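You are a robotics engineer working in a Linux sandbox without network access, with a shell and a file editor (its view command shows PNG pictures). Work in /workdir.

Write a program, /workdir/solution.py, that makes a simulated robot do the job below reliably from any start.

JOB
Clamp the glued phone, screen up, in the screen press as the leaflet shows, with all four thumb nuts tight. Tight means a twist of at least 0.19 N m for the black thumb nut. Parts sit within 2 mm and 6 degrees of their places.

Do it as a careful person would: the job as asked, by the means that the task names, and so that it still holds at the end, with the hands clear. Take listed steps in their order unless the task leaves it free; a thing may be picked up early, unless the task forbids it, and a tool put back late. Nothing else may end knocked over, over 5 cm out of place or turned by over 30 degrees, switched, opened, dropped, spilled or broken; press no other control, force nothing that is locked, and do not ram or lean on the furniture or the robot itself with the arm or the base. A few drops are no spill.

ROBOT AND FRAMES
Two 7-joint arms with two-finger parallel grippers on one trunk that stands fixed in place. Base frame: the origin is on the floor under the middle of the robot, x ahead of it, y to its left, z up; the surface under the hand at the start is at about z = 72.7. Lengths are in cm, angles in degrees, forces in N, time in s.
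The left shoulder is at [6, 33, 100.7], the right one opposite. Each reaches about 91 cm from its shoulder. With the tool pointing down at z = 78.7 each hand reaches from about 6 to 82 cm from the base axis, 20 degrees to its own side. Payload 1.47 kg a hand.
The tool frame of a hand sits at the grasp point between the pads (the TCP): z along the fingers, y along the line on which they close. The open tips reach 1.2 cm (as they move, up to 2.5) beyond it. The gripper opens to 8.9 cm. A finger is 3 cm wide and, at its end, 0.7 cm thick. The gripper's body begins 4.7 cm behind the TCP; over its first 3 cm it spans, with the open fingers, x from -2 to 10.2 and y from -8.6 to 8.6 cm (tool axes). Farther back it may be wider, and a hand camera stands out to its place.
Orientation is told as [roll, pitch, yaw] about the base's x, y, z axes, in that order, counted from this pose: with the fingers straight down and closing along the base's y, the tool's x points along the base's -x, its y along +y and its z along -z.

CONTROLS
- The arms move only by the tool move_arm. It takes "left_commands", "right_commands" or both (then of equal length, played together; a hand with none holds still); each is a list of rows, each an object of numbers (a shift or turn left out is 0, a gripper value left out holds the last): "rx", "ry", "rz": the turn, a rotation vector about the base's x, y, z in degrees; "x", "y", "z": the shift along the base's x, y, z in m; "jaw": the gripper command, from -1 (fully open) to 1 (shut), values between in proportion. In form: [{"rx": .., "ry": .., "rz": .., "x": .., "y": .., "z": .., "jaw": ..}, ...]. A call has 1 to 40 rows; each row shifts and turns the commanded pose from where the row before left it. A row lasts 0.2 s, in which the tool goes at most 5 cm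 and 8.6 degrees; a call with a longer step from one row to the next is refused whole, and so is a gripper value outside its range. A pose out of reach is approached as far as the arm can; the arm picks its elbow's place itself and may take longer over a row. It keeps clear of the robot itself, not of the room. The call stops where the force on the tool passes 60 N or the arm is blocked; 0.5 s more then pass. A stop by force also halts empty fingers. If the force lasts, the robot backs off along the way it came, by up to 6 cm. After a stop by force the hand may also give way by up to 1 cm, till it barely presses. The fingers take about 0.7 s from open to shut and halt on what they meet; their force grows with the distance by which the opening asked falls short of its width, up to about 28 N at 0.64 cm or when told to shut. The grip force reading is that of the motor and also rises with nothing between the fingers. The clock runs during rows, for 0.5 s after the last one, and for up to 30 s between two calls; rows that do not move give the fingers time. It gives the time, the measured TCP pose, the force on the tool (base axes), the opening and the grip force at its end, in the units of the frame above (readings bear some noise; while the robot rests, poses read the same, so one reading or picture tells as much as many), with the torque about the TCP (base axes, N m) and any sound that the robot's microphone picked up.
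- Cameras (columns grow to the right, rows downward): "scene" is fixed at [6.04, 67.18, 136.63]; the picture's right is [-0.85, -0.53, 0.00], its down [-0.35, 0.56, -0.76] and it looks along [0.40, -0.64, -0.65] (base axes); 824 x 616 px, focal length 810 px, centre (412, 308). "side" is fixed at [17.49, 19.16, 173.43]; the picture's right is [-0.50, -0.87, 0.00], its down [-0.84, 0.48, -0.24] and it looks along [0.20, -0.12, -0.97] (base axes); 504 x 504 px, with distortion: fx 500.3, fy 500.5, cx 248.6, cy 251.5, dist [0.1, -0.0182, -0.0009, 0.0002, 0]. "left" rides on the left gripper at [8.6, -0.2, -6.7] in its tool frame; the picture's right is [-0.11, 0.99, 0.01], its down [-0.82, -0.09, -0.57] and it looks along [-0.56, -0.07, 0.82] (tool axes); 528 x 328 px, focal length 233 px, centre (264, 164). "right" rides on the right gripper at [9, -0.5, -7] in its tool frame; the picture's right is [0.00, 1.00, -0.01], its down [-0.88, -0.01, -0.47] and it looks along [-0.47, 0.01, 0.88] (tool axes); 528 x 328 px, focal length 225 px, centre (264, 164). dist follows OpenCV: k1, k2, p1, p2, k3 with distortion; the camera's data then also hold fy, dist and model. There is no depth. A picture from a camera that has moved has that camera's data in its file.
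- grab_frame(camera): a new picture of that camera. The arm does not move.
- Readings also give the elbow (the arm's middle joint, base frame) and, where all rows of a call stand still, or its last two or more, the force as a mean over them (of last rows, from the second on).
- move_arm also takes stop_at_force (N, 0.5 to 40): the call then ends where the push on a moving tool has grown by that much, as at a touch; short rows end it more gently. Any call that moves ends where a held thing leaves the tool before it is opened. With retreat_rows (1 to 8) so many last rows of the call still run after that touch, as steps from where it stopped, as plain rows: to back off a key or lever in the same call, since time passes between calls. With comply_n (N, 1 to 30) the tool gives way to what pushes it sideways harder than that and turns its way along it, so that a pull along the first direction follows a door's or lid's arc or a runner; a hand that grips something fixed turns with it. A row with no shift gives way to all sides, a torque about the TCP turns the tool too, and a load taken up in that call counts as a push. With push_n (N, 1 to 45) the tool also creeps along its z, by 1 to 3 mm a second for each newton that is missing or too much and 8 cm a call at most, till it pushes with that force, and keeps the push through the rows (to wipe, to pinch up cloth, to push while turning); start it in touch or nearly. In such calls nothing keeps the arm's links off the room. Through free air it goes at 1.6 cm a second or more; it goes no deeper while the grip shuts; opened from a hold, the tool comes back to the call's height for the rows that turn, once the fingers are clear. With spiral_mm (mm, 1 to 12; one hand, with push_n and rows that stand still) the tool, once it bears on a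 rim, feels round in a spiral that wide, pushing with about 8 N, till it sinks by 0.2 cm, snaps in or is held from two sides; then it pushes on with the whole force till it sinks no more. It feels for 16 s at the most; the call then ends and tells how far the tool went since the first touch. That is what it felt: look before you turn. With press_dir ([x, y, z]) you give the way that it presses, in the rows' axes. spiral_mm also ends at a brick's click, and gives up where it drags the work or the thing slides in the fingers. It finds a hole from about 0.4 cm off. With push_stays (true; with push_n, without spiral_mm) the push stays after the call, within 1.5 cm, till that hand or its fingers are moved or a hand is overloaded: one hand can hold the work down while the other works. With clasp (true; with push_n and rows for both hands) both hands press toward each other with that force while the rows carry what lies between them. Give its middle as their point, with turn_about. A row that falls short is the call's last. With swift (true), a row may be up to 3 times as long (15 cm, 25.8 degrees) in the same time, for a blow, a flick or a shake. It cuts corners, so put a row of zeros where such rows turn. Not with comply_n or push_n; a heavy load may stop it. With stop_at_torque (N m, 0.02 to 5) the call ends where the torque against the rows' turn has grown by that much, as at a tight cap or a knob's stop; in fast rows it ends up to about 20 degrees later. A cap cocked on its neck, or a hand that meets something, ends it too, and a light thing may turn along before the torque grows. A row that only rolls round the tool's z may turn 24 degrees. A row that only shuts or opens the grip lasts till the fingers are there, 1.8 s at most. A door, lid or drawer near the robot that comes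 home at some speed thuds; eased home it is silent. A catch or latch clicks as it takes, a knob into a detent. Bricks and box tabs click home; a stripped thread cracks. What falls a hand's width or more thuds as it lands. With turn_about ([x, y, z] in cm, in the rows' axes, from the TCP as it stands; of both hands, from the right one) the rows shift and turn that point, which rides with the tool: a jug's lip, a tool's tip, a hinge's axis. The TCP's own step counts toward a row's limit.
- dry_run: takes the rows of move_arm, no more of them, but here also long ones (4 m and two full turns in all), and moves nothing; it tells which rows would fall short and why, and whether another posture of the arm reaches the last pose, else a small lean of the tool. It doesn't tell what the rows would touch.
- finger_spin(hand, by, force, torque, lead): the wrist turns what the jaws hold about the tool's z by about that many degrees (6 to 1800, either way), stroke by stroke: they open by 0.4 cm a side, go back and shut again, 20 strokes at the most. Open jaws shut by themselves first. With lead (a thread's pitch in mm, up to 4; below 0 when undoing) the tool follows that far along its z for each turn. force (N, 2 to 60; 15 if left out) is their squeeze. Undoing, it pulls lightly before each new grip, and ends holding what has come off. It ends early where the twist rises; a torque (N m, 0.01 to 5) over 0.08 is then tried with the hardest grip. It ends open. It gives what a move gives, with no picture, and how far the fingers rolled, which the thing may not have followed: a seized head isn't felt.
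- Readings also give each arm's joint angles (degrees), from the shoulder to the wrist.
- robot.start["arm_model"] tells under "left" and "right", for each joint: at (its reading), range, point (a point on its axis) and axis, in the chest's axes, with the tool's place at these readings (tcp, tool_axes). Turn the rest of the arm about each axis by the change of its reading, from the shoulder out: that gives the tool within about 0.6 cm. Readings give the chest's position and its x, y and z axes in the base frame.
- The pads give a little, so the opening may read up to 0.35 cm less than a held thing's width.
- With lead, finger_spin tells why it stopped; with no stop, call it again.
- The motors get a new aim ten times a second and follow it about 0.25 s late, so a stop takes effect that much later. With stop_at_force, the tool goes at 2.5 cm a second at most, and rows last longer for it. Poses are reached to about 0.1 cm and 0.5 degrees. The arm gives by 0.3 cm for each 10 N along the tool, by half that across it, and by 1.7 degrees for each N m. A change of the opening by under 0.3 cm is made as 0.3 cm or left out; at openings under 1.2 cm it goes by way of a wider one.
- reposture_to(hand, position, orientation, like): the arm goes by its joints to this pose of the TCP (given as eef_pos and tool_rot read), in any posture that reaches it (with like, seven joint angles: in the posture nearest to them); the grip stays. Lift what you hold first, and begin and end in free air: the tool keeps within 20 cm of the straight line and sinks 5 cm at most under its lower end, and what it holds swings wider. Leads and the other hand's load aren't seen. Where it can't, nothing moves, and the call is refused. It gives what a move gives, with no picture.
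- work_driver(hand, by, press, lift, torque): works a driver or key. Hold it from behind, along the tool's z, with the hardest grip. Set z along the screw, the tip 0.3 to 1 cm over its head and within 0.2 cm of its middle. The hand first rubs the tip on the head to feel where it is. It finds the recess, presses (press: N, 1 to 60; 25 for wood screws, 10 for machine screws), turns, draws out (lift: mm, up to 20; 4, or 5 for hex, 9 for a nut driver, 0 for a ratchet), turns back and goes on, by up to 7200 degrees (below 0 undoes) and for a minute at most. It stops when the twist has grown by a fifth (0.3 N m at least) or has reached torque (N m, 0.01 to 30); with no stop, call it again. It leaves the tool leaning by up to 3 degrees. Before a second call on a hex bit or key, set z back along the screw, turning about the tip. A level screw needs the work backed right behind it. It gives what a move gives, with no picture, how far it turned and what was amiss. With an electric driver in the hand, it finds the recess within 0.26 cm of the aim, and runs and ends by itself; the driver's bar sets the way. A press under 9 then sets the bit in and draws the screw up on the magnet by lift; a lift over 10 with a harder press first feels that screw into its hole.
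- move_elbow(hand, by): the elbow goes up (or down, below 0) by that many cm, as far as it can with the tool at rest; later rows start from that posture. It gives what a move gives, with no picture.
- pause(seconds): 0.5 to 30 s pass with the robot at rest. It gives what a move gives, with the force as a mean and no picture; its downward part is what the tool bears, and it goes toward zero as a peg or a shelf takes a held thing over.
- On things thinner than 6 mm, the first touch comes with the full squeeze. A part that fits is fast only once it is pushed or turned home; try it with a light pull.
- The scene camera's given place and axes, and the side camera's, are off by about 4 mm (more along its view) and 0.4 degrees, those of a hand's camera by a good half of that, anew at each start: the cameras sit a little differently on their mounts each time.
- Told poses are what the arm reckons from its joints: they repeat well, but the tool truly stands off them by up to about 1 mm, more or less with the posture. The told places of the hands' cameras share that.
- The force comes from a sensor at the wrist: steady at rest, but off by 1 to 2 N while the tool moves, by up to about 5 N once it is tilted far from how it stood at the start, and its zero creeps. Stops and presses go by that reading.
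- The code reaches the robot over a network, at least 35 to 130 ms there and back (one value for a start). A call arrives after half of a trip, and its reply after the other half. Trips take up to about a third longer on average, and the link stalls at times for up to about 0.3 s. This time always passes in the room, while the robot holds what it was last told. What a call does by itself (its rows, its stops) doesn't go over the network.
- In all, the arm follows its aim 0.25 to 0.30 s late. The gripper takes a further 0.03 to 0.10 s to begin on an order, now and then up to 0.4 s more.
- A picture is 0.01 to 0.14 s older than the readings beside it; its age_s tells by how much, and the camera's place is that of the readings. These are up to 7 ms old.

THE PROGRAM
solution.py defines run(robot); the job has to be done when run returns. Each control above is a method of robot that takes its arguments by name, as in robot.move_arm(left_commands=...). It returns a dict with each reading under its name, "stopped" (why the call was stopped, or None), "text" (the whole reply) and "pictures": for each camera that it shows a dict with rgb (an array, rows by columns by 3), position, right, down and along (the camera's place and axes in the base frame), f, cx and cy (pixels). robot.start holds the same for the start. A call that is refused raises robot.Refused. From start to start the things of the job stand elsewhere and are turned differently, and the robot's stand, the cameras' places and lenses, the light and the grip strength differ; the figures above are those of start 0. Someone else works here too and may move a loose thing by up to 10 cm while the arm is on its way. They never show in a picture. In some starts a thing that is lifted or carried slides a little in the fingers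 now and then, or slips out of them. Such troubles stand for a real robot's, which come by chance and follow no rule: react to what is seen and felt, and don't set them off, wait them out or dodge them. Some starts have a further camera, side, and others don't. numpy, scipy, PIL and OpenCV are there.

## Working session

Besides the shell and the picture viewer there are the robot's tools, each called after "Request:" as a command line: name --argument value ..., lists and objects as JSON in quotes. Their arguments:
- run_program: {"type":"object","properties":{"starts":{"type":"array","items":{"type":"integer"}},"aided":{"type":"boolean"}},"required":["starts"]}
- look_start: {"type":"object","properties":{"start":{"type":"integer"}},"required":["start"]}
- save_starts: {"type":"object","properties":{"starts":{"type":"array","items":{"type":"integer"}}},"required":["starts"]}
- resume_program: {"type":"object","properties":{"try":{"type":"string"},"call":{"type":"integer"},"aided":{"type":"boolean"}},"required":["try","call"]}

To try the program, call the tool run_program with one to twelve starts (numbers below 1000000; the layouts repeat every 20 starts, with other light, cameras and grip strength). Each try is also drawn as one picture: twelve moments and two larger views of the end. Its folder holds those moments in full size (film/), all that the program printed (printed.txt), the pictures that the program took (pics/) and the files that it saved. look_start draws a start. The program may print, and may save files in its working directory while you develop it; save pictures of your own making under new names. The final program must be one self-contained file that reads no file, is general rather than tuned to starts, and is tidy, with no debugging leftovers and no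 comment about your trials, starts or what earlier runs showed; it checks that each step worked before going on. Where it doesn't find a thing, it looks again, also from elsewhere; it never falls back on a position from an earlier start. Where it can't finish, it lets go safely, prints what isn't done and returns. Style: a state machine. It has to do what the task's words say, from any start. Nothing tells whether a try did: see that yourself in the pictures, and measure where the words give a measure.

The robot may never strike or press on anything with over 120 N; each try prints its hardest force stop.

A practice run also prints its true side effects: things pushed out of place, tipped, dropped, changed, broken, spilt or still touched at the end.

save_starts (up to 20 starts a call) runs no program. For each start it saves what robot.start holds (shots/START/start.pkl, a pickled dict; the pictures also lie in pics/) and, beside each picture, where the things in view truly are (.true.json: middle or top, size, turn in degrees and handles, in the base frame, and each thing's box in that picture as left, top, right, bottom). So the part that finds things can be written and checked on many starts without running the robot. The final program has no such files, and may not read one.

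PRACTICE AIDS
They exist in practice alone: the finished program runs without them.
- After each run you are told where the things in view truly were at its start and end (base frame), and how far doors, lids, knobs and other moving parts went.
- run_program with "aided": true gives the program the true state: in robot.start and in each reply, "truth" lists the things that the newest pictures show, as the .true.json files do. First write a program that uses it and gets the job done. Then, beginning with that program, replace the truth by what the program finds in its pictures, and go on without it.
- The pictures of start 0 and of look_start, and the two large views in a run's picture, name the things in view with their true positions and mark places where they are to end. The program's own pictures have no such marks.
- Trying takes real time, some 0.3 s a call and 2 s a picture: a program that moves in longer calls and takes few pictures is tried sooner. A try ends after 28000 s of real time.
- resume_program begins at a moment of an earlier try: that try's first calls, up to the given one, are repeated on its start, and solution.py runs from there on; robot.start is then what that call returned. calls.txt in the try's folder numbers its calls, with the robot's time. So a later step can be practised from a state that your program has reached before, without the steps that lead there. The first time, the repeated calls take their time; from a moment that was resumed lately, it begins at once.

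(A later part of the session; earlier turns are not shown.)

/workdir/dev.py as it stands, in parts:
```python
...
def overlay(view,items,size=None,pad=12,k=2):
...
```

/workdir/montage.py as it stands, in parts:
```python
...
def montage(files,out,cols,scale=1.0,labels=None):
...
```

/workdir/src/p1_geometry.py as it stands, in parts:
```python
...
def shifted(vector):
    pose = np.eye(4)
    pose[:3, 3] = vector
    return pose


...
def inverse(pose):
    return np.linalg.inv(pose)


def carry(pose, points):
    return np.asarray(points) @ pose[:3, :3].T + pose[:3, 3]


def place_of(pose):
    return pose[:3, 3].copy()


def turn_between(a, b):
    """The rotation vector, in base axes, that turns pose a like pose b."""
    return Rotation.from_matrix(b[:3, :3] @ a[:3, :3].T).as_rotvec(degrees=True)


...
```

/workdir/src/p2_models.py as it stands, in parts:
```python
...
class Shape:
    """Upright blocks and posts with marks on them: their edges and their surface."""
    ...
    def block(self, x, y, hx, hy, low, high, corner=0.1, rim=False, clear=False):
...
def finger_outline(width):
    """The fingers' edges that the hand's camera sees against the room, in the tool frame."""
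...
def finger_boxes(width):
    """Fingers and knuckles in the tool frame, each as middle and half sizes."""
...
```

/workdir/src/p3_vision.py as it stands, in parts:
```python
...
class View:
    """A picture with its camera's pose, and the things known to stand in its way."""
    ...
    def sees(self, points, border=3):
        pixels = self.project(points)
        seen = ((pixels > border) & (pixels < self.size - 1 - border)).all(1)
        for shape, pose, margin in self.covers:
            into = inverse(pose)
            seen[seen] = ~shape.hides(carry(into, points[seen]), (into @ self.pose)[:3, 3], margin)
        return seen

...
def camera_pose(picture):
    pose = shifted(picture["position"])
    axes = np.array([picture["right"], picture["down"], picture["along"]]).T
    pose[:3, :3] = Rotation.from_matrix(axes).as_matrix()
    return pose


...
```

```bash
cd /workdir; cat src/p3_vision.py; cat dev.py; cat montage.py
```

```text
# ---------------------------------------------------------------- pictures

class View:
    """A picture with its camera's pose, and the things known to stand in its way."""

    def __init__(self, picture, pose=None):
        rgb = picture["rgb"]
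        self.pose = camera_pose(picture) if pose is None else pose
        self.focal = picture["f"]
        self.centre = np.array([picture["cx"], picture["cy"]]) - 0.5
        self.size = np.array(rgb.shape[1::-1])
        if "dist" in picture:
            ideal = np.diag([self.focal, self.focal, 1.0])
            ideal[:2, 2] = self.centre
            lens = ideal.copy()
            lens[1, 1] = picture["fy"]
            rgb = cv2.undistort(rgb, lens, np.array(picture["dist"], float), None, ideal)
        self.image = cv2.GaussianBlur(rgb.astype(np.float32), (0, 0), 0.6)
        steps = np.linalg.norm(np.diff(self.image[::4], axis=1), axis=2)
        self.grain = 0.7 + np.median(steps)
        self.covers = []  # (shape, pose, margin)
        self.grey = np.full(3, 140.0)  # the tray's colour in this picture
        self._features = {}

    def project(self, points):
        local = carry(inverse(self.pose), points)
        return local[:, :2] / np.maximum(local[:, 2:], 1e-3) * self.focal + self.centre

    def sees(self, points, border=3):
        pixels = self.project(points)
        seen = ((pixels > border) & (pixels < self.size - 1 - border)).all(1)
        for shape, pose, margin in self.covers:
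            into = inverse(pose)
            seen[seen] = ~shape.hides(carry(into, points[seen]), (into @ self.pose)[:3, 3], margin)
        return seen

    def colours(self, points):
        """The colours at those of the points that are in sight."""
        pixels = self.project(points[self.sees(points)]).round().astype(int)
        return self.image[pixels[:, 1], pixels[:, 0]]

    def feature(self, kind):
        if kind not in self._features:
            self._features[kind] = likeness(kind, self.image, self.grey)
        return self._features[kind]


def camera_pose(picture):
    pose = shifted(picture["position"])
    axes = np.array([picture["right"], picture["down"], picture["along"]]).T
    pose[:3, :3] = Rotation.from_matrix(axes).as_matrix()
    return pose


def sample(image, pixels):
    pixels = np.ascontiguousarray(pixels, np.float32)
    return cv2.remap(image, pixels, None, cv2.INTER_CUBIC, borderMode=cv2.BORDER_REPLICATE)


def likeness(kind, colours, grey):
    """How much colours look like a kind of thing: about 0 on the tray, 1 on the thing."""
    r, g, b = np.moveaxis(np.log((colours + 8) / (grey + 8)).astype(np.float32), -1, 0)
    if kind == "sleeve":
        return np.clip((r - g - 0.25) / 0.55, 0, 1.5)
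    if kind == "dowel":
        return np.clip((np.minimum(r, g + 0.1) - b) / 0.6 - 3 * np.maximum(r - g - 0.5, 0), 0, 1.5)
    if kind == "mould":
        return np.clip(np.minimum(b - r - 0.2, 4 * (b - g) + 0.2) / 0.6, 0, 1.5)
    if kind == "table":
        return np.clip(np.minimum(g - r, 2 * (g - b) + 0.6) / 0.25, -0.5, 2.5)
    if kind == "washer":
        return np.clip((r + np.clip(r - b, -0.1, 0.2)) / 0.35, -1.5, 3)
    return -np.maximum(np.maximum(r, g), b) / 0.8


@dataclass
class Fit:
    pose: np.ndarray
    scale: float = 1.0
    score: float = 0.0  # the share of the edges in sight that the pictures bear out
    length: float = 0.0  # of the edges in sight, in pixels


class Profiles:
    """The strength of a picture's edges across each visible edge of a posed shape."""

    def __init__(self, view, shape, pose, scale, pivot, span, kind):
        eye = (inverse(pose) @ view.pose)[:3, 3] / scale
        edges = shape.edges_from(eye, view.focal) * scale
        edges = edges[view.sees(carry(pose, edges[:, :3]))]
        self.count = len(edges)
        if not self.count:
            return
        points = carry(pose, edges[:, :3])
        pixels = view.project(points)
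        along = (view.project(carry(pose, edges[:, :3] + 0.01 * edges[:, 3:])) - pixels) * 100
        self.length = np.minimum(np.linalg.norm(along, axis=1), 3.0)
        along = unit(along)
        self.across = along[:, ::-1] * [1, -1]
        self.step = 0.25 if span < 6 else 0.5
        gap = int(1 / self.step)
        offsets = np.arange(-np.ceil(span) - 0.5, np.ceil(span) + 0.6, self.step)
        self.offsets = offsets[gap // 2:-gap // 2]
        spots = pixels[:, None] + offsets[:, None] * self.across[:, None]
        image = view.image if kind is None else 70 * view.feature(kind)
        values = np.atleast_3d(sum(sample(image, spots + k * along[:, None]) for k in (-1, 0, 1)))
        self.slope = np.linalg.norm(values[:, gap:] - values[:, :-gap], axis=2) / 3 / view.grain
        local = carry(inverse(view.pose), points)
        moves = np.c_[self.across, -(self.across * local[:, :2]).sum(1) / local[:, 2]]
        moves = moves * view.focal / local[:, 2:] @ view.pose[:3, :3].T
        self.jacobian = np.c_[moves, np.radians(np.cross(points - pivot, moves)),
                              (moves * (points - place_of(pose))).sum(1)]

    def merit(self, changes, blur):
        """How well the edges would meet after each of these changes of the pose."""
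        strength = cv2.GaussianBlur(self.slope ** 2 / (self.slope ** 2 + 25), (31, 1), blur)
        column = (self.jacobian @ changes.T - self.offsets[0]) / self.step
        column = np.clip(column.round().astype(int), 0, len(self.offsets) - 1)
        return self.length @ np.take_along_axis(strength, column, 1)

    def nearest(self, width):
        """For each sample the offset of the likeliest edge, and how distinct that is."""
        slope, rows = self.slope, np.arange(self.count)
        peaks = (slope[:, 1:-1] >= slope[:, 2:]) & (slope[:, 1:-1] >= slope[:, :-2])
        rank = peaks * slope[:, 1:-1] * np.exp(-0.5 * (self.offsets[1:-1] / width) ** 2)
        best = rank.argmax(1) + 1
        a, b, c = (slope[rows, best + k] for k in (-1, 0, 1))
        between = np.clip(0.5 * (a - c) / np.minimum(a - 2 * b + c, -1e-6), -1, 1)
        return self.offsets[best] + self.step * between, np.clip((b - 0.9) / 1.3, 0, 1)


def fit(shape, guess, views, shift, swing, kind=None, stretch=0.0, axes=np.eye(3),
        pivot=None, slack=0.25, noise=0.5):
    """Fit a shape's edges to pictures.

    shift, swing (along and about the axes) and stretch tell how far off the guess may be.
    kind names the colour that guides the first, coarse search. Each of several pictures
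    may be off as a whole by slack pixels. shape may be a list, one for each picture.
    """
    shapes = shape if isinstance(shape, list) else [shape] * len(views)
    if pivot is None:
        pivot = carry(guess, (shapes[0].cloud.min(0) + shapes[0].cloud.max(0)) / 2)
    basis = np.zeros((7, 7))
    basis[:3, :3], basis[3:6, 3:6], basis[6, 6] = axes * shift, axes * swing, stretch

    def posed(state):
        change = basis @ state[:7]
        return shifted(change[:3]) @ turned(change[3:6], pivot) @ guess, 1 + change[6]

    def measure(state, span, colour):
        found = [Profiles(v, s, *posed(state), pivot, span, colour) for v, s in zip(views, shapes)]
        return [(i, p) for i, p in enumerate(found) if p.count]

    state = np.zeros(7 + 2 * len(views))
    profiles = measure(state, 2, None)
    if not profiles:
        return Fit(guess)
    doubt = max(np.linalg.norm(p.jacobian @ basis, axis=1).mean() for _, p in profiles)
    trials = np.random.default_rng(0).normal(size=(700, 7))
    trials[0], breadth = 0, 1.2
    while doubt * breadth > 1.0:
        changes = trials * breadth
        profiles = measure(state, np.clip(3 * doubt * breadth, 6, 45), kind)
        merit = sum(p.merit(changes @ basis.T, 1 + 0.4 * doubt * breadth) for _, p in profiles)
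        merit = merit * (1 - 0.01 * ((state[:7] + changes)[:, basis.any(0)] ** 2).sum(1))
        state[:7] += changes[merit.argmax()]
        breadth *= 0.4
    for width, colour in ((2.0, kind), (1.5, kind), (1.2, None), (0.9, None), (0.9, None)):
        rows = []
        for i, p in measure(state, 5, colour):
            jacobian = np.zeros((p.count, len(state)))
            jacobian[:, :7] = p.jacobian @ basis
            jacobian[:, 7 + 2 * i:9 + 2 * i] = p.across * slack * (len(views) > 1)
            rows.append(np.c_[np.transpose(p.nearest(width)), p.length, jacobian])
        if not rows:
            return Fit(guess)
        rows = np.vstack(rows)
        (offset, distinct, length), jacobian = rows[:, :3].T, rows[:, 3:]
        offset = offset + jacobian[:, :7] @ state[:7]
        for tolerance in width * np.array([1.0, 0.7, 0.5, 0.4]):
            miss = offset - jacobian @ state
            weight = distinct * length / 3 / noise ** 2 / (1 + (miss / tolerance) ** 2)
            normal = jacobian.T @ (jacobian * weight[:, None]) + np.eye(len(state))
            state = np.linalg.solve(normal, jacobian.T @ (weight * offset))
    met = np.clip(1.5 - np.abs(offset - jacobian @ state), 0, 1)
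    return Fit(*posed(state), (met * distinct) @ length / length.sum(), length.sum())


import glob,pickle,json,os,sys,time
exec(''.join(open(f).read() for f in sorted(glob.glob('/workdir/src/p*.py'))))
from montage import montage
np.set_printoptions(precision=2,suppress=True,linewidth=200)
def overlay(view,items,size=None,pad=12,k=2):
    P=[]
    for shape,pose in items:
        e=shape.edges_from((inverse(pose)@view.pose)[:3,3],view.focal);p=carry(pose,e[:,:3]);P.append(view.project(p[view.sees(p)]))
    im=np.clip(view.image[...,::-1],0,255).astype(np.uint8);lo=np.zeros(2)
    if size and len(P[0]):
        lo=np.maximum(P[0].min(0)-pad,0).astype(int);hi=(P[0].max(0)+pad).astype(int);im=im[lo[1]:hi[1],lo[0]:hi[0]]
    if size: k=size/max(im.shape)
    im=cv2.resize(im,None,fx=k,fy=k,interpolation=cv2.INTER_CUBIC)
    for j,uv in enumerate(P):
        for q in (uv-lo+.5)*k: cv2.circle(im,(int(q[0]),int(q[1])),1 if k>3 else 0,[(0,255,255),(255,0,255),(0,255,0)][j%3],-1)
    return im
import sys,cv2,numpy as np
def montage(files,out,cols,scale=1.0,labels=None):
    ims=[]
    for i,f in enumerate(files):
        im=cv2.imread(f) if isinstance(f,str) else f.copy()
        im=cv2.resize(im,None,fx=scale,fy=scale,interpolation=cv2.INTER_AREA if scale<1 else cv2.INTER_CUBIC)
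        lab=labels[i] if labels else (f[-32:] if isinstance(f,str) else str(i))
        cv2.putText(im,lab,(3,12),0,0.45,(0,255,255),1)
        ims.append(im)
    h=max(i.shape[0] for i in ims);w=max(i.shape[1] for i in ims)
    rows=(len(ims)+cols-1)//cols
    M=np.zeros((rows*h,cols*w,3),np.uint8)
    for k,im in enumerate(ims):
        M[k//cols*h:k//cols*h+im.shape[0],k%cols*w:k%cols*w+im.shape[1]]=im
    cv2.imwrite(out,M)
if __name__=='__main__':
    montage(sys.argv[4:],sys.argv[1],int(sys.argv[2]),float(sys.argv[3]))
```

```bash
cd /workdir; cat xlib.py; cat x3.py; cat fingfit.py
```

```text
import numpy as np, cv2, pickle, time
from scipy.spatial.transform import Rotation as Rot
R0=np.diag([-1.,1.,-1.])
def RR(roll=0,pitch=0,yaw=0): return Rot.from_euler('xyz',[roll,pitch,yaw],degrees=True).as_matrix()@R0
class X:
    def __init__(s,robot):
        s.r=robot; s.last=robot.start; s.n=0
    def pose(s,h): return np.array(s.last[h+'_eef_pos'],float), RR(*s.last[h+'_tool_rot'])
    def rows(s,h,p,R,step=4.0,jaw=None):
        p0,Ra=s.pose(h); d=np.array(p)-p0; rv=Rot.from_matrix(R@Ra.T).as_rotvec(degrees=True)
        n=int(max(1,np.ceil(np.linalg.norm(d)/step),np.ceil(np.linalg.norm(rv)/8)))
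        row=dict(x=d[0]/n/100,y=d[1]/n/100,z=d[2]/n/100,rx=rv[0]/n,ry=rv[1]/n,rz=rv[2]/n)
        row={k:float(v) for k,v in row.items()}
        if jaw is not None: row['jaw']=jaw
        return [row]*n
    def mv(s,h,rows,**kw):
        s.last=s.r.move_arm(**{h+'_commands':rows},**kw); return s.last
    def go(s,h,p,R,step=4.0,jaw=None,**kw):
        o=s.mv(h,s.rows(h,p,R,step,jaw),**kw)
        print('go',h,np.round(p,2),'->',o[h+'_eef_pos'],o[h+'_tool_rot'],'F',o[h+'_force'],'w',o[h+'_width'],o['stopped'],'t',o['t'])
        return o
    def shot(s,c,name):
        o=s.r.grab_frame(camera=c)
        pickle.dump(dict(o,last={k:v for k,v in s.last.items() if k!='pictures'}),open(name+'.pkl','wb'))
        return o
def run(robot):
    x=X(robot)
    def ori(yaw,lean): return RR(0,0,yaw)@Rot.from_euler('y',lean,degrees=True).as_matrix()
    def rpy(R): return [float(a) for a in Rot.from_matrix(R@R0.T).as_euler('xyz',degrees=True)]
    for h,sg in (('left',1),('right',-1)):
        p,R=x.pose(h)
        x.mv(h,x.rows(h,[38,sg*36,106],R))
    for h,sg in (('left',1),('right',-1)):
        try:
            x.last=robot.reposture_to(hand=h,position=[36,sg*40,106],orientation=rpy(ori(180,10)),like=[-13,-25,0,125,0,70,-13])
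        except robot.Refused as e: print('refused',e)
        print(x.last[h+'_joint angles'],x.last['t'],x.last['stopped'])
    x.shot('scene','scene')
    if 'side' in robot.start['pictures']: x.shot('side','side')
    for h,sg in (('left',1),('right',-1)):
        for k,(p,lean,j) in enumerate([([52,sg*14,104],40,-1),([56,sg*24,102],32,0),([56,sg*2,100],32,.75),([50,sg*12,98],32,-.5)]):
            x.mv(h,x.rows(h,p,ori(180,lean),jaw=j)+[{}]*3);x.shot(h,h[0]+str(k))
        x.mv(h,x.rows(h,[36,sg*40,106],ori(180,10)))
import pickle,glob,numpy as np,cv2
from montage import montage
from xlib import RR
from scipy.spatial.transform import Rotation as Rot
np.set_printoptions(precision=3,suppress=True,linewidth=200)
G={}
def add(s,h,p,rd):
    R=RR(*rd[h+'_tool_rot']);C=R.T@(np.array(p['position'])-rd[h+'_eef_pos']);A=R.T@np.array([p['right'],p['down'],p['along']]).T
    g=G.setdefault((s,h),dict(C=C,A=A,f=p['f'],v=[],x=np.zeros(6)))
    g['v'].append((cv2.GaussianBlur(p['rgb'].astype(np.float32).mean(2),(0,0),.6),rd[h+'_width']))
for f in sorted(glob.glob('shots/*/start.pkl')):
    d=pickle.load(open(f,'rb'))
    for h in('left','right'): add(int(f.split('/')[1]),h,d['pictures'][h],d)
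for f in sorted(glob.glob('runs/006*/[lr]?.pkl')+glob.glob('runs/004*/j*.pkl')):
    d=pickle.load(open(f,'rb'));(h,p),=d['pictures'].items()
    if d['last'][h+'_width']>.5: add(int(f.split('/')[1].split('start')[1]),h,p,d['last'])
P=dict(xf=-1.5,yi=0,zi=0,xt=1.5,yo=.65,xo=1.55,yo2=.85,xo2=1.55,L=5.5,c=.9,top=2.49,k=1)
def seg(a,b,n):
    a=np.array(a,float);b=np.array(b,float);t=(np.arange(n)+.5)/n;return np.c_[a+t[:,None]*(b-a),np.tile((b-a)/np.linalg.norm(b-a),(n,1))]
def model(p,w):
    p=type('P',(),p);T=p.top-p.L+np.sqrt(p.L**2-(w/2-p.c)**2);y=w/2*p.k
    E=np.vstack([seg([p.xf,y+p.yi,T-3.2],[p.xf,y+p.yi,T-.5],20),seg([-1.1,y+p.yi,T],[1.0,y+p.yi,T],14),seg([p.xt,y+.27,T],[p.xt,y+.52,T],5),seg([p.xo,y+p.yo,T-.4],[p.xo,y+p.yo,T-1.3],10),seg([p.xo2,y+p.yo2,T-2.0],[p.xo2,y+p.yo2,T-3.1],12)])
    return np.vstack([E,E*[1,-1,1,-1,1,-1]])
def pj(g,x,Q):
    q=(Q-g['C']-x[:3])@Rot.from_rotvec(x[3:],degrees=True).as_matrix()@g['A'];return q[:,:2]/q[:,2:]*g['f']+[263.5,163.5]
def grad(im,uv,n,d):
    t=np.c_[n[:,1],-n[:,0]];Gd=uv[:,None]+d[None,:,None]*n[:,None]
    return sum(cv2.remap(im,*(Gd+k*t[:,None]).astype(np.float32).transpose(2,0,1),cv2.INTER_CUBIC,borderMode=1) for k in(-1,0,1))/3
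def un(g,x,E):
    uv=pj(g,x,E[:,:3]);t=pj(g,x,E[:,:3]+.01*E[:,3:])-uv;t/=np.linalg.norm(t,axis=1)[:,None];return uv,np.c_[t[:,1],-t[:,0]]
for g in G.values():
    im,w=g['v'][0];E=model(P,w);best=-1e9;sm=np.log(cv2.GaussianBlur(im,(0,0),1.5)+10)
    for dz in (-.6,-.3,0,.3,.6):
      for dx in np.arange(-.8,.81,.1):
        for dy in np.arange(-.8,.81,.1):
            x=np.r_[g['A']@[dx,dy,dz],0,0,0];uv,n=un(g,x,E);a=np.clip((uv+2*n).round().astype(int),0,[527,327]);b=np.clip((uv-2*n).round().astype(int),0,[527,327])
            sc=(sm[a[:,1],a[:,0]]-sm[b[:,1],b[:,0]]).mean()
            if sc>best: best=sc;g['x']=x
keys=[k for k in P if k not in('zi','k')]
for it,s in enumerate((3,3,2,1.5,1,1,1,1)):
    Hs=np.eye(len(keys))*(1e6 if it<1 else 10);gs=np.zeros(len(keys));EE=[]
    for g in G.values():
        J=[];r=[];W=[]
        for im,w in g['v']:
            E=model(P,w);uv,n=un(g,g['x'],E);d=np.arange(-6,6.01,.25);pr=grad(im,uv,n,d);gr=pr[:,4:]-pr[:,:-4];d=d[2:-2]
            pk=np.zeros_like(gr);pk[:,1:-1]=(gr[:,1:-1]>=gr[:,2:])&(gr[:,1:-1]>=gr[:,:-2])
            k=np.clip(np.argmax(pk*gr*np.exp(-d**2/2/s**2),1),1,len(d)-2);i=np.arange(len(k));a,b,c=gr[i,k-1],gr[i,k],gr[i,k+1]
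            dd=np.clip(d[k]+.125*(a-c)/np.minimum(a-2*b+c,-1e-6),-6,6);ww=np.clip((b-3)/8,0,1)**2/(1+(dd/(.4*s))**2)/.06*(uv[:,1]<323)
            J.append(np.array([((pj(g,g['x']+e*1e-4,E[:,:3])-uv)*n).sum(1)/1e-4 for e in np.eye(6)]+[np.ones(len(n))]+[((pj(g,g['x'],model(dict(P,**{k:P[k]+1e-4}),w)[:,:3])-uv)*n).sum(1)/1e-4 for k in keys]).T);r.append(dd);W.append(ww)
            EE.append((w,np.where(ww>3,dd-g.get('b',0),np.nan)))
        J=np.vstack(J);r=np.concatenate(r);W=np.concatenate(W);H=J.T@(J*W[:,None]);b=J.T@(W*r)
        PR=np.diag(1/np.array([.12,.12,.25]+[.18]*3+[.15])**2);PR[:3,:3]=g['A']@PR[:3,:3]@g['A'].T;H[:7,:7]+=PR;b[:6]-=PR[:6,:6]@g['x'];Hi=np.linalg.inv(H[:7,:7])
        Hs+=H[7:,7:]-H[7:,:7]@Hi@H[:7,7:];gs+=b[7:]-H[7:,:7]@Hi@b[:7];g['t']=(Hi,H[:7,7:],b[:7])
    dp=np.linalg.solve(Hs,gs)
    for k,d in zip(keys,dp): P[k]+=d
    for g in G.values(): Hi,B,b=g['t'];d=Hi@(b-B@dp);g['x']=g['x']+d[:6];g['b']=d[6]
print({k:round(float(v),3) for k,v in P.items()},np.sqrt(np.diag(np.linalg.inv(Hs))))
for lo,hi in((8,9),(6,7),(4,5),(0,3)):
    e=np.array([e for w,e in EE if lo<w<hi]);ix=np.cumsum([0,20,14,5,10,12,20,14,5,10,12]);print(lo,np.nanstd(e).round(2),np.array([np.nanmean(e[:,a:b]) for a,b in zip(ix,ix[1:])]))
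X=np.array([np.r_[g['A'].T@g['x'][:3],g['x'][3:],g['b']] for g in G.values()]);print(len(X),X.mean(0),X.std(0),abs(X).max(0))
for k,g in G.items():
    if len(g['v'])>1: print(k,g['A'].T@g['x'][:3],g['A'].T@g['x'][3:],round(g['b'],2),np.sqrt(np.diag(g['t'][0])))
```

View /workdir/start0/pics/000_scene.png

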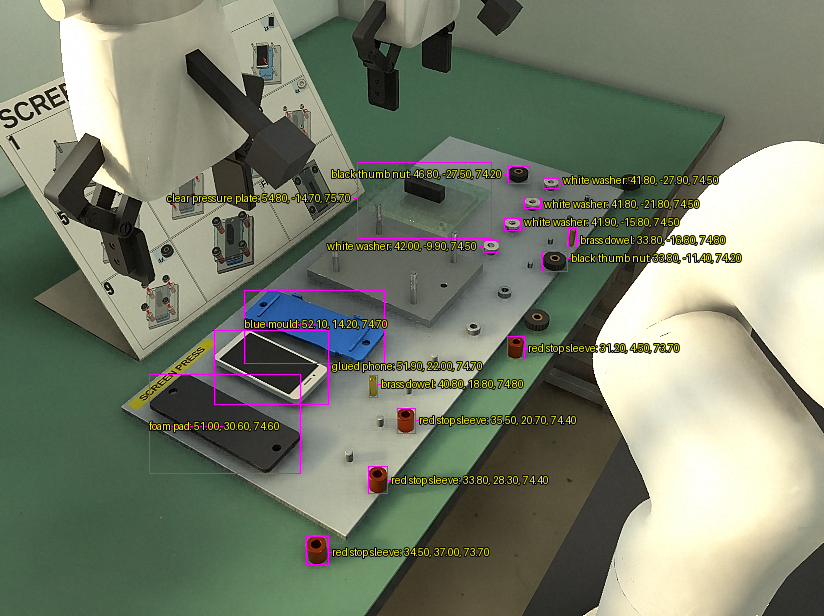

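```bash
cd /workdir; cat shots/0/pics/*scene.true.json | head -c 2500; ls shots/0 shots/0/pics; ls runs/006_start5 runs/005_start0 runs/004_start0; python montage.py tmp/m.png 2 1.3 $(ls runs/006_start5/pics/*left.png runs/006_start5/pics/*right.png | grep -v 000)
```

```text
{"time_s": 0.0, "things": [{"name": "brass dowel", "centre": [40.8, 18.8, 74.8], "size": [0.8, 0.8, 2.6], "yaw": 30.0, "tilt": 0, "foot_top_z": [73.5, 76.1], "box": [369, 375, 377, 397]}, {"name": "brass dowel", "centre": [33.8, -16.8, 74.8], "size": [0.8, 0.8, 2.6], "yaw": -158.0, "tilt": 0, "foot_top_z": [73.5, 76.1], "box": [568, 228, 576, 247]}, {"name": "blue mould", "centre": [52.1, 14.2, 74.7], "size": [6.4, 15.9, 0.8], "yaw": -86.0, "tilt": 0, "foot_top_z": [74.3, 75.0], "box": [244, 290, 384, 363]}, {"name": "glued phone", "centre": [51.9, 22.0, 74.7], "size": [5.6, 11.8, 0.8], "yaw": 90.0, "tilt": 0, "foot_top_z": [74.3, 75.0], "box": [214, 330, 328, 404]}, {"name": "foam pad", "centre": [51.0, 30.6, 74.6], "size": [5.4, 15.9, 0.6], "yaw": -90.0, "tilt": 0, "foot_top_z": [74.3, 74.9], "box": [149, 374, 300, 473]}, {"name": "clear pressure plate", "centre": [54.8, -14.7, 75.7], "size": [12.2, 14.7, 2.9], "yaw": 90.0, "tilt": 0, "foot_top_z": [74.3, 77.2], "box": [357, 162, 491, 238]}, {"name": "red stop sleeve", "centre": [31.2, 4.5, 73.7], "size": [1.7, 1.7, 1.9], "yaw": 5.0, "tilt": 0, "foot_top_z": [72.7, 74.6], "box": [507, 336, 524, 359]}, {"name": "white washer", "centre": [42.0, -9.9, 74.5], "size": [2.1, 2.1, 0.4], "yaw": 89.0, "tilt": 0, "foot_top_z": [74.3, 74.7], "box": [483, 240, 499, 252]}, {"name": "red stop sleeve", "centre": [35.5, 20.7, 74.4], "size": [1.7, 1.7, 1.9], "yaw": -158.0, "tilt": 0, "foot_top_z": [73.5, 75.4], "box": [397, 408, 415, 433]}, {"name": "white washer",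 "centre": [41.9, -15.8, 74.5], "size": [2.1, 2.1, 0.4], "yaw": 88.0, "tilt": 0, "foot_top_z": [74.3, 74.7], "box": [504, 218, 520, 230]}, {"name": "red stop sleeve", "centre": [34.5, 37.0, 73.7], "size": [1.7, 1.7, 1.9], "yaw": -9.0, "tilt": 0, "foot_top_z": [72.7, 74.6], "box": [306, 536, 328, 564]}, {"name": "white washer", "centre": [41.8, -21.8, 74.5], "size": [2.1, 2.1, 0.4], "yaw": -89.0, "tilt": 0, "foot_top_z": [74.3, 74.7], "box": [524, 197, 540, 208]}, {"name": "red stop sleeve", "centre": [33.8, 28.3, 74.4], "size": [1.7, 1.7, 1.9], "yaw": -11.0, "tilt": 0, "foot_top_z": [73.5, 75.4], "box": [368, 466, 387, 493]}, {"name": "white washer", "centre": [41.8, -27.9, 74.5], "size": [2.1, 2.1, 0.4], "yaw": -99.0, "tilt": 0, "foot_top_z": [74.3, 74.7], "box": [543, 178, 559, 188]}, {"name": "black thumb nut", "centre": [33.8, -11.4, 74.2], "size": [2.9, 2.9, 1.5], "yaw": -125.0, "tilt": 0, "foot_top_z": [73.5, 74.9], "box": [542, 251, 567, 271]}, {"name": shots/0:
pics
start.pkl

shots/0/pics:
000_left.json
000_left.png
000_left.true.json
000_right.json
000_right.png
000_right.true.json
000_scene.json
000_scene.png
000_scene.true.json
000_side.json
000_side.png
000_side.true.json
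runs/004_start0:
a0.pkl
a1.pkl
a2.pkl
a3.pkl
a4.pkl
a5.pkl
a6.pkl
b0.pkl
b1.pkl
b2.pkl
b3.pkl
calls.txt
film
film.png
j-0.5.pkl
j-1.pkl
j0.5.pkl
j0.75.pkl
j0.pkl
j1.pkl
pics
printed.txt
solution.py

runs/005_start0:
calls.txt
film
film.png
l00.pkl
l01.pkl
l02.pkl
l03.pkl
l04.pkl
l05.pkl
l06.pkl
l07.pkl
l08.pkl
l09.pkl
l10.pkl
l11.pkl
l12.pkl
l13.pkl
l14.pkl
l15.pkl
l16.pkl
l17.pkl
l18.pkl
l19.pkl
l20.pkl
l21.pkl
l22.pkl
l23.pkl
l24.pkl
pics
printed.txt
r00.pkl
r01.pkl
r02.pkl
r03.pkl
r04.pkl
r05.pkl
r06.pkl
r07.pkl
r08.pkl
r09.pkl
r10.pkl
r11.pkl
r12.pkl
r13.pkl
r14.pkl
r15.pkl
r16.pkl
r17.pkl
r18.pkl
r19.pkl
r20.pkl
r21.pkl
r22.pkl
r23.pkl
r24.pkl
scene0.pkl
solution.py

runs/006_start5:
calls.txt
film
film.png
l0.pkl
l1.pkl
l2.pkl
l3.pkl
pics
printed.txt
r0.pkl
r1.pkl
r2.pkl
r3.pkl
scene.pkl
side.pkl
solution.py
```

View /workdir/tmp/m.png

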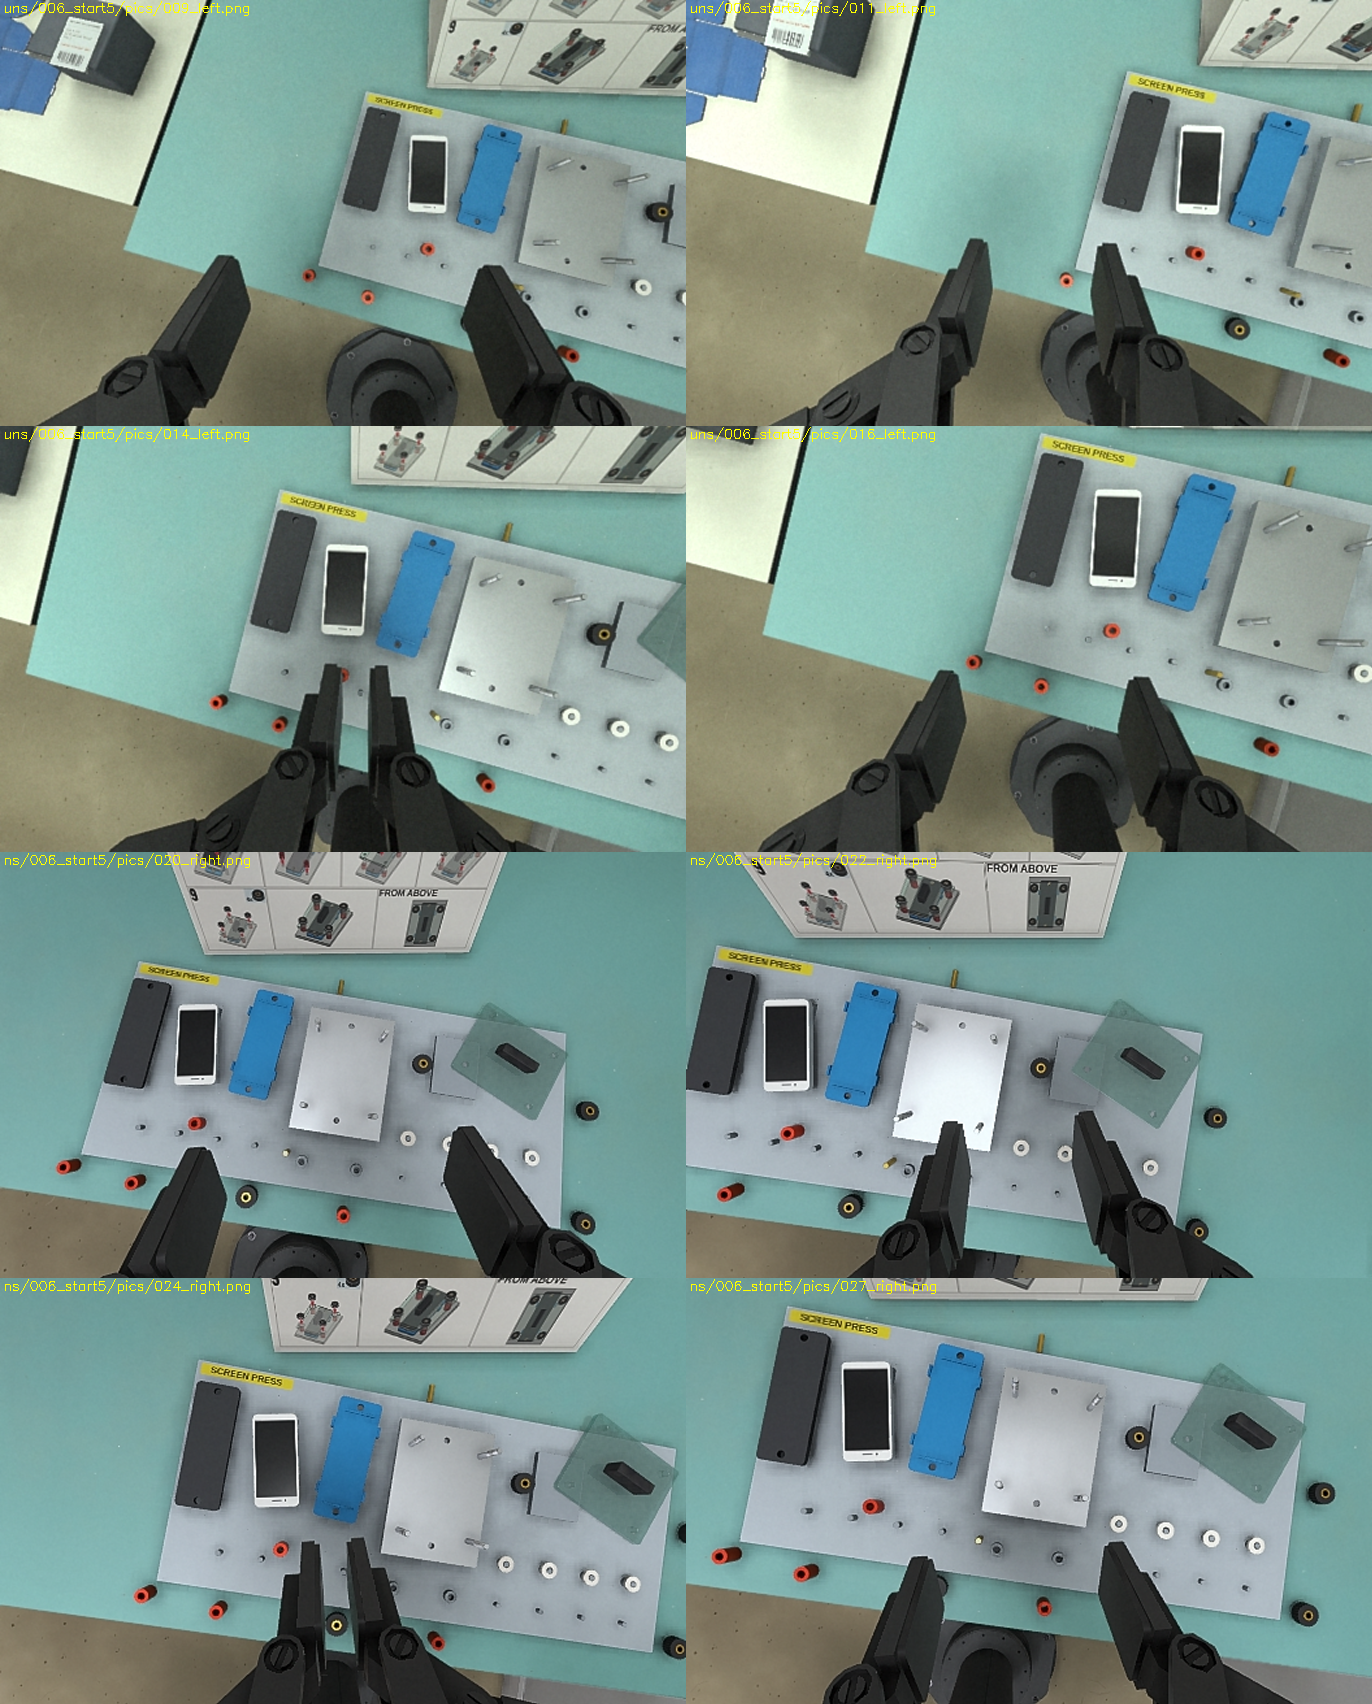

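```bash
cd /workdir; sed -i 's/^LEAFLET_HALF, LEAFLET_HEIGHT, LEAFLET_LEAN = .*/LEAFLET_HALF, LEAFLET_HEIGHT, LEAFLET_LEAN = 20.5, 30.0, 28.0/' src/p2_models.py
cat >> dev.py <<'EOF'
DOWN_=np.diag([-1.,1.,-1.,1.])
def toolpose(rd,h):
    p=shifted(rd[h+'_eef_pos']);p[:3,:3]=Rotation.from_euler('xyz',rd[h+'_tool_rot'],degrees=True).as_matrix();return p@DOWN_
def load(pattern):
    out=[]
    for f in sorted(glob.glob(pattern)):
        d=pickle.load(open(f,'rb'));(h,p),=d['pictures'].items();out.append((h,p,d['last']))
    return out
EOF
cat > t2.py <<'EOF'
from dev import *
for s in (1,5,8,9,10,13):
  for c in 'lr':
    D=load(f'runs/006_start{s}/{c}?.pkl')
    Ms=[inverse(toolpose(rd,h))@camera_pose(p) for h,p,rd in D]
    M=Ms[0]
    t=time.time()
    F=fit([finger_outline(rd[h+'_width']) for h,p,rd in D],np.eye(4),[View(p,M) for h,p,rd in D],(0.15,0.15,0.3),0.15,axes=M[:3,:3],pivot=place_of(M),slack=0.1,noise=1.0)
    E=inverse(M)@inverse(F.pose)@M
    print(s,c,E[:3,3],turn_between(np.eye(4),E),round(F.score,2),round(F.length),round(time.time()-t,2),[round(np.linalg.norm(turn_between(M,m)),2) for m in Ms])
print({k:v for k,v in D[0][1].items() if k!='rgb'})
EOF
python t2.py; python fingfit.py | tail -14
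```

```text
1 l [-0.11  0.05 -0.1 ] [ 0.01 -0.05 -0.06] 0.97 961 0.06 [np.float64(0.0), np.float64(0.06), np.float64(0.07), np.float64(0.09)]
1 r [ 0.07  0.05 -0.17] [-0.01 -0.04 -0.02] 0.99 921 0.05 [np.float64(0.0), np.float64(0.03), np.float64(0.04), np.float64(0.06)]
5 l [-0.07  0.18  0.12] [-0.02 -0.03 -0.01] 0.98 971 0.04 [np.float64(0.0), np.float64(0.09), np.float64(0.05), np.float64(0.06)]
5 r [-0.05 -0.22  0.1 ] [ 0.05 -0.02 -0.02] 0.99 1000 0.04 [np.float64(0.0), np.float64(0.09), np.float64(0.08), np.float64(0.07)]
8 l [-0.2  -0.04 -0.08] [ 0.04  0.01 -0.01] 0.93 999 0.04 [np.float64(0.0), np.float64(0.05), np.float64(0.05), np.float64(0.06)]
8 r [-0.02  0.01  0.27] [0.01 0.05 0.24] 0.98 1027 0.05 [np.float64(0.0), np.float64(0.11), np.float64(0.13), np.float64(0.08)]
9 l [ 0.06 -0.11 -0.02] [ 0.02 -0.05 -0.19] 1.0 1040 0.05 [np.float64(0.0), np.float64(0.13), np.float64(0.1), np.float64(0.11)]
9 r [ 0.03  0.02 -0.17] [-0.02 -0.05 -0.03] 0.98 1060 0.05 [np.float64(0.0), np.float64(0.09), np.float64(0.04), np.float64(0.09)]
10 l [-0.01  0.12 -0.04] [-0.01 -0.05 -0.12] 0.99 989 0.04 [np.float64(0.0), np.float64(0.1), np.float64(0.05), np.float64(0.07)]
10 r [ 0.05  0.13 -0.34] [0.01 0.02 0.02] 0.99 1038 0.04 [np.float64(0.0), np.float64(0.06), np.float64(0.04), np.float64(0.08)]
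13 l [ 0.08  0.19 -0.41] [-0.02  0.05  0.11] 1.0 941 0.04 [np.float64(0.0), np.float64(0.07), np.float64(0.1), np.float64(0.04)]
13 r [ 0.07  0.21 -0.09] [-0.02 -0.07  0.13] 0.98 1020 0.04 [np.float64(0.0), np.float64(0.05), np.float64(0.08), np.float64(0.1)]
{'position': array([ 54.02, -13.97, 114.82]), 'right': array([-0.03, -1.  ,  0.02]), 'down': array([-0.98,  0.03, -0.2 ]), 'along': array([ 0.2 , -0.03, -0.98]), 'f': 229.1, 'cx': 264.0, 'cy': 164.0, 'age_s': 0.045}
64 [-0.018 -0.001  0.007 -0.     0.094  0.039 -0.043] [0.123 0.12  0.268 0.156 0.099 0.148 0.11 ] [0.265 0.283 0.655 0.432 0.393 0.464 0.303]
(0, 'right') [ 0.033 -0.09   0.134] [ 0.03  -0.199  0.065] 0.02 [0.007 0.007 0.011 0.026 0.064 0.026 0.012]
(1, 'left') [-0.073  0.071 -0.102] [0.095 0.001 0.033] -0.12 [0.008 0.009 0.013 0.03  0.075 0.032 0.015]
(1, 'right') [ 0.076  0.004 -0.145] [ 0.068 -0.201  0.03 ] 0.13 [0.008 0.009 0.012 0.031 0.071 0.032 0.014]
(10, 'left') [-0.036  0.186 -0.041] [ 0.088  0.034 -0.141] -0.01 [0.007 0.008 0.011 0.026 0.064 0.028 0.013]
(10, 'right') [ 0.105  0.205 -0.374] [0.258 0.009 0.078] -0.02 [0.007 0.008 0.01  0.026 0.062 0.027 0.014]
(13, 'left') [ 0.051  0.283 -0.441] [ 0.261 -0.079  0.11 ] 0.11 [0.008 0.009 0.011 0.03  0.066 0.031 0.013]
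(13, 'right') [ 0.177  0.246 -0.108] [ 0.049 -0.603  0.203] -0.02 [0.007 0.008 0.009 0.027 0.058 0.027 0.013]
(5, 'left') [-0.064  0.16   0.127] [ 0.071  0.035 -0.003] 0.03 [0.007 0.008 0.01  0.028 0.062 0.029 0.013]
(5, 'right') [-0.041 -0.195  0.063] [ 0.166  0.077 -0.036] 0.08 [0.007 0.008 0.011 0.027 0.066 0.028 0.013]
(8, 'left') [-0.224 -0.03  -0.092] [ 0.34   0.165 -0.097] 0.1 [0.008 0.009 0.012 0.029 0.073 0.031 0.015]
(8, 'right') [0.043 0.046 0.268] [ 0.228 -0.059  0.332] -0.02 [0.006 0.008 0.009 0.027 0.06  0.028 0.013]
(9, 'left') [ 0.04  -0.079 -0.035] [ 0.06  -0.058 -0.198] -0.04 [0.007 0.007 0.01  0.025 0.063 0.026 0.013]
(9, 'right') [ 0.032 -0.003 -0.186] [ 0.065 -0.224 -0.036] 0.03 [0.007 0.007 0.01  0.025 0.062 0.026 0.014]
```

```bash
cd /workdir; cat > t3.py <<'EOF'
from dev import *
def boxes_shape(B):
    s=Shape()
    for x,y,z,hx,hy,hz in B: s.block(x,y,hx,hy,z-hz,z+hz,corner=0)
    return s
ims=[]
for s,h in ((0,'left'),(2,'left'),(3,'right'),(6,'left'),(7,'right'),(11,'left'),(12,'right'),(15,'left'),(16,'right')):
    d=pickle.load(open(f'shots/{s}/start.pkl','rb'));v=View(d['pictures']['scene'])
    best=None
    for h in('left','right'):
        T=toolpose(d,h);S=boxes_shape(np.vstack([HAND_BOXES,finger_boxes(8.88)]));n=v.sees(carry(T,S.cloud)).mean()
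        if best is None or n>best[0]: best=(n,T,S)
    ims.append(overlay(v,[(best[2],best[1])],520))
montage(ims,'tmp/m.png',3)
EOF
python t3.py
```

```text
(no output)
```

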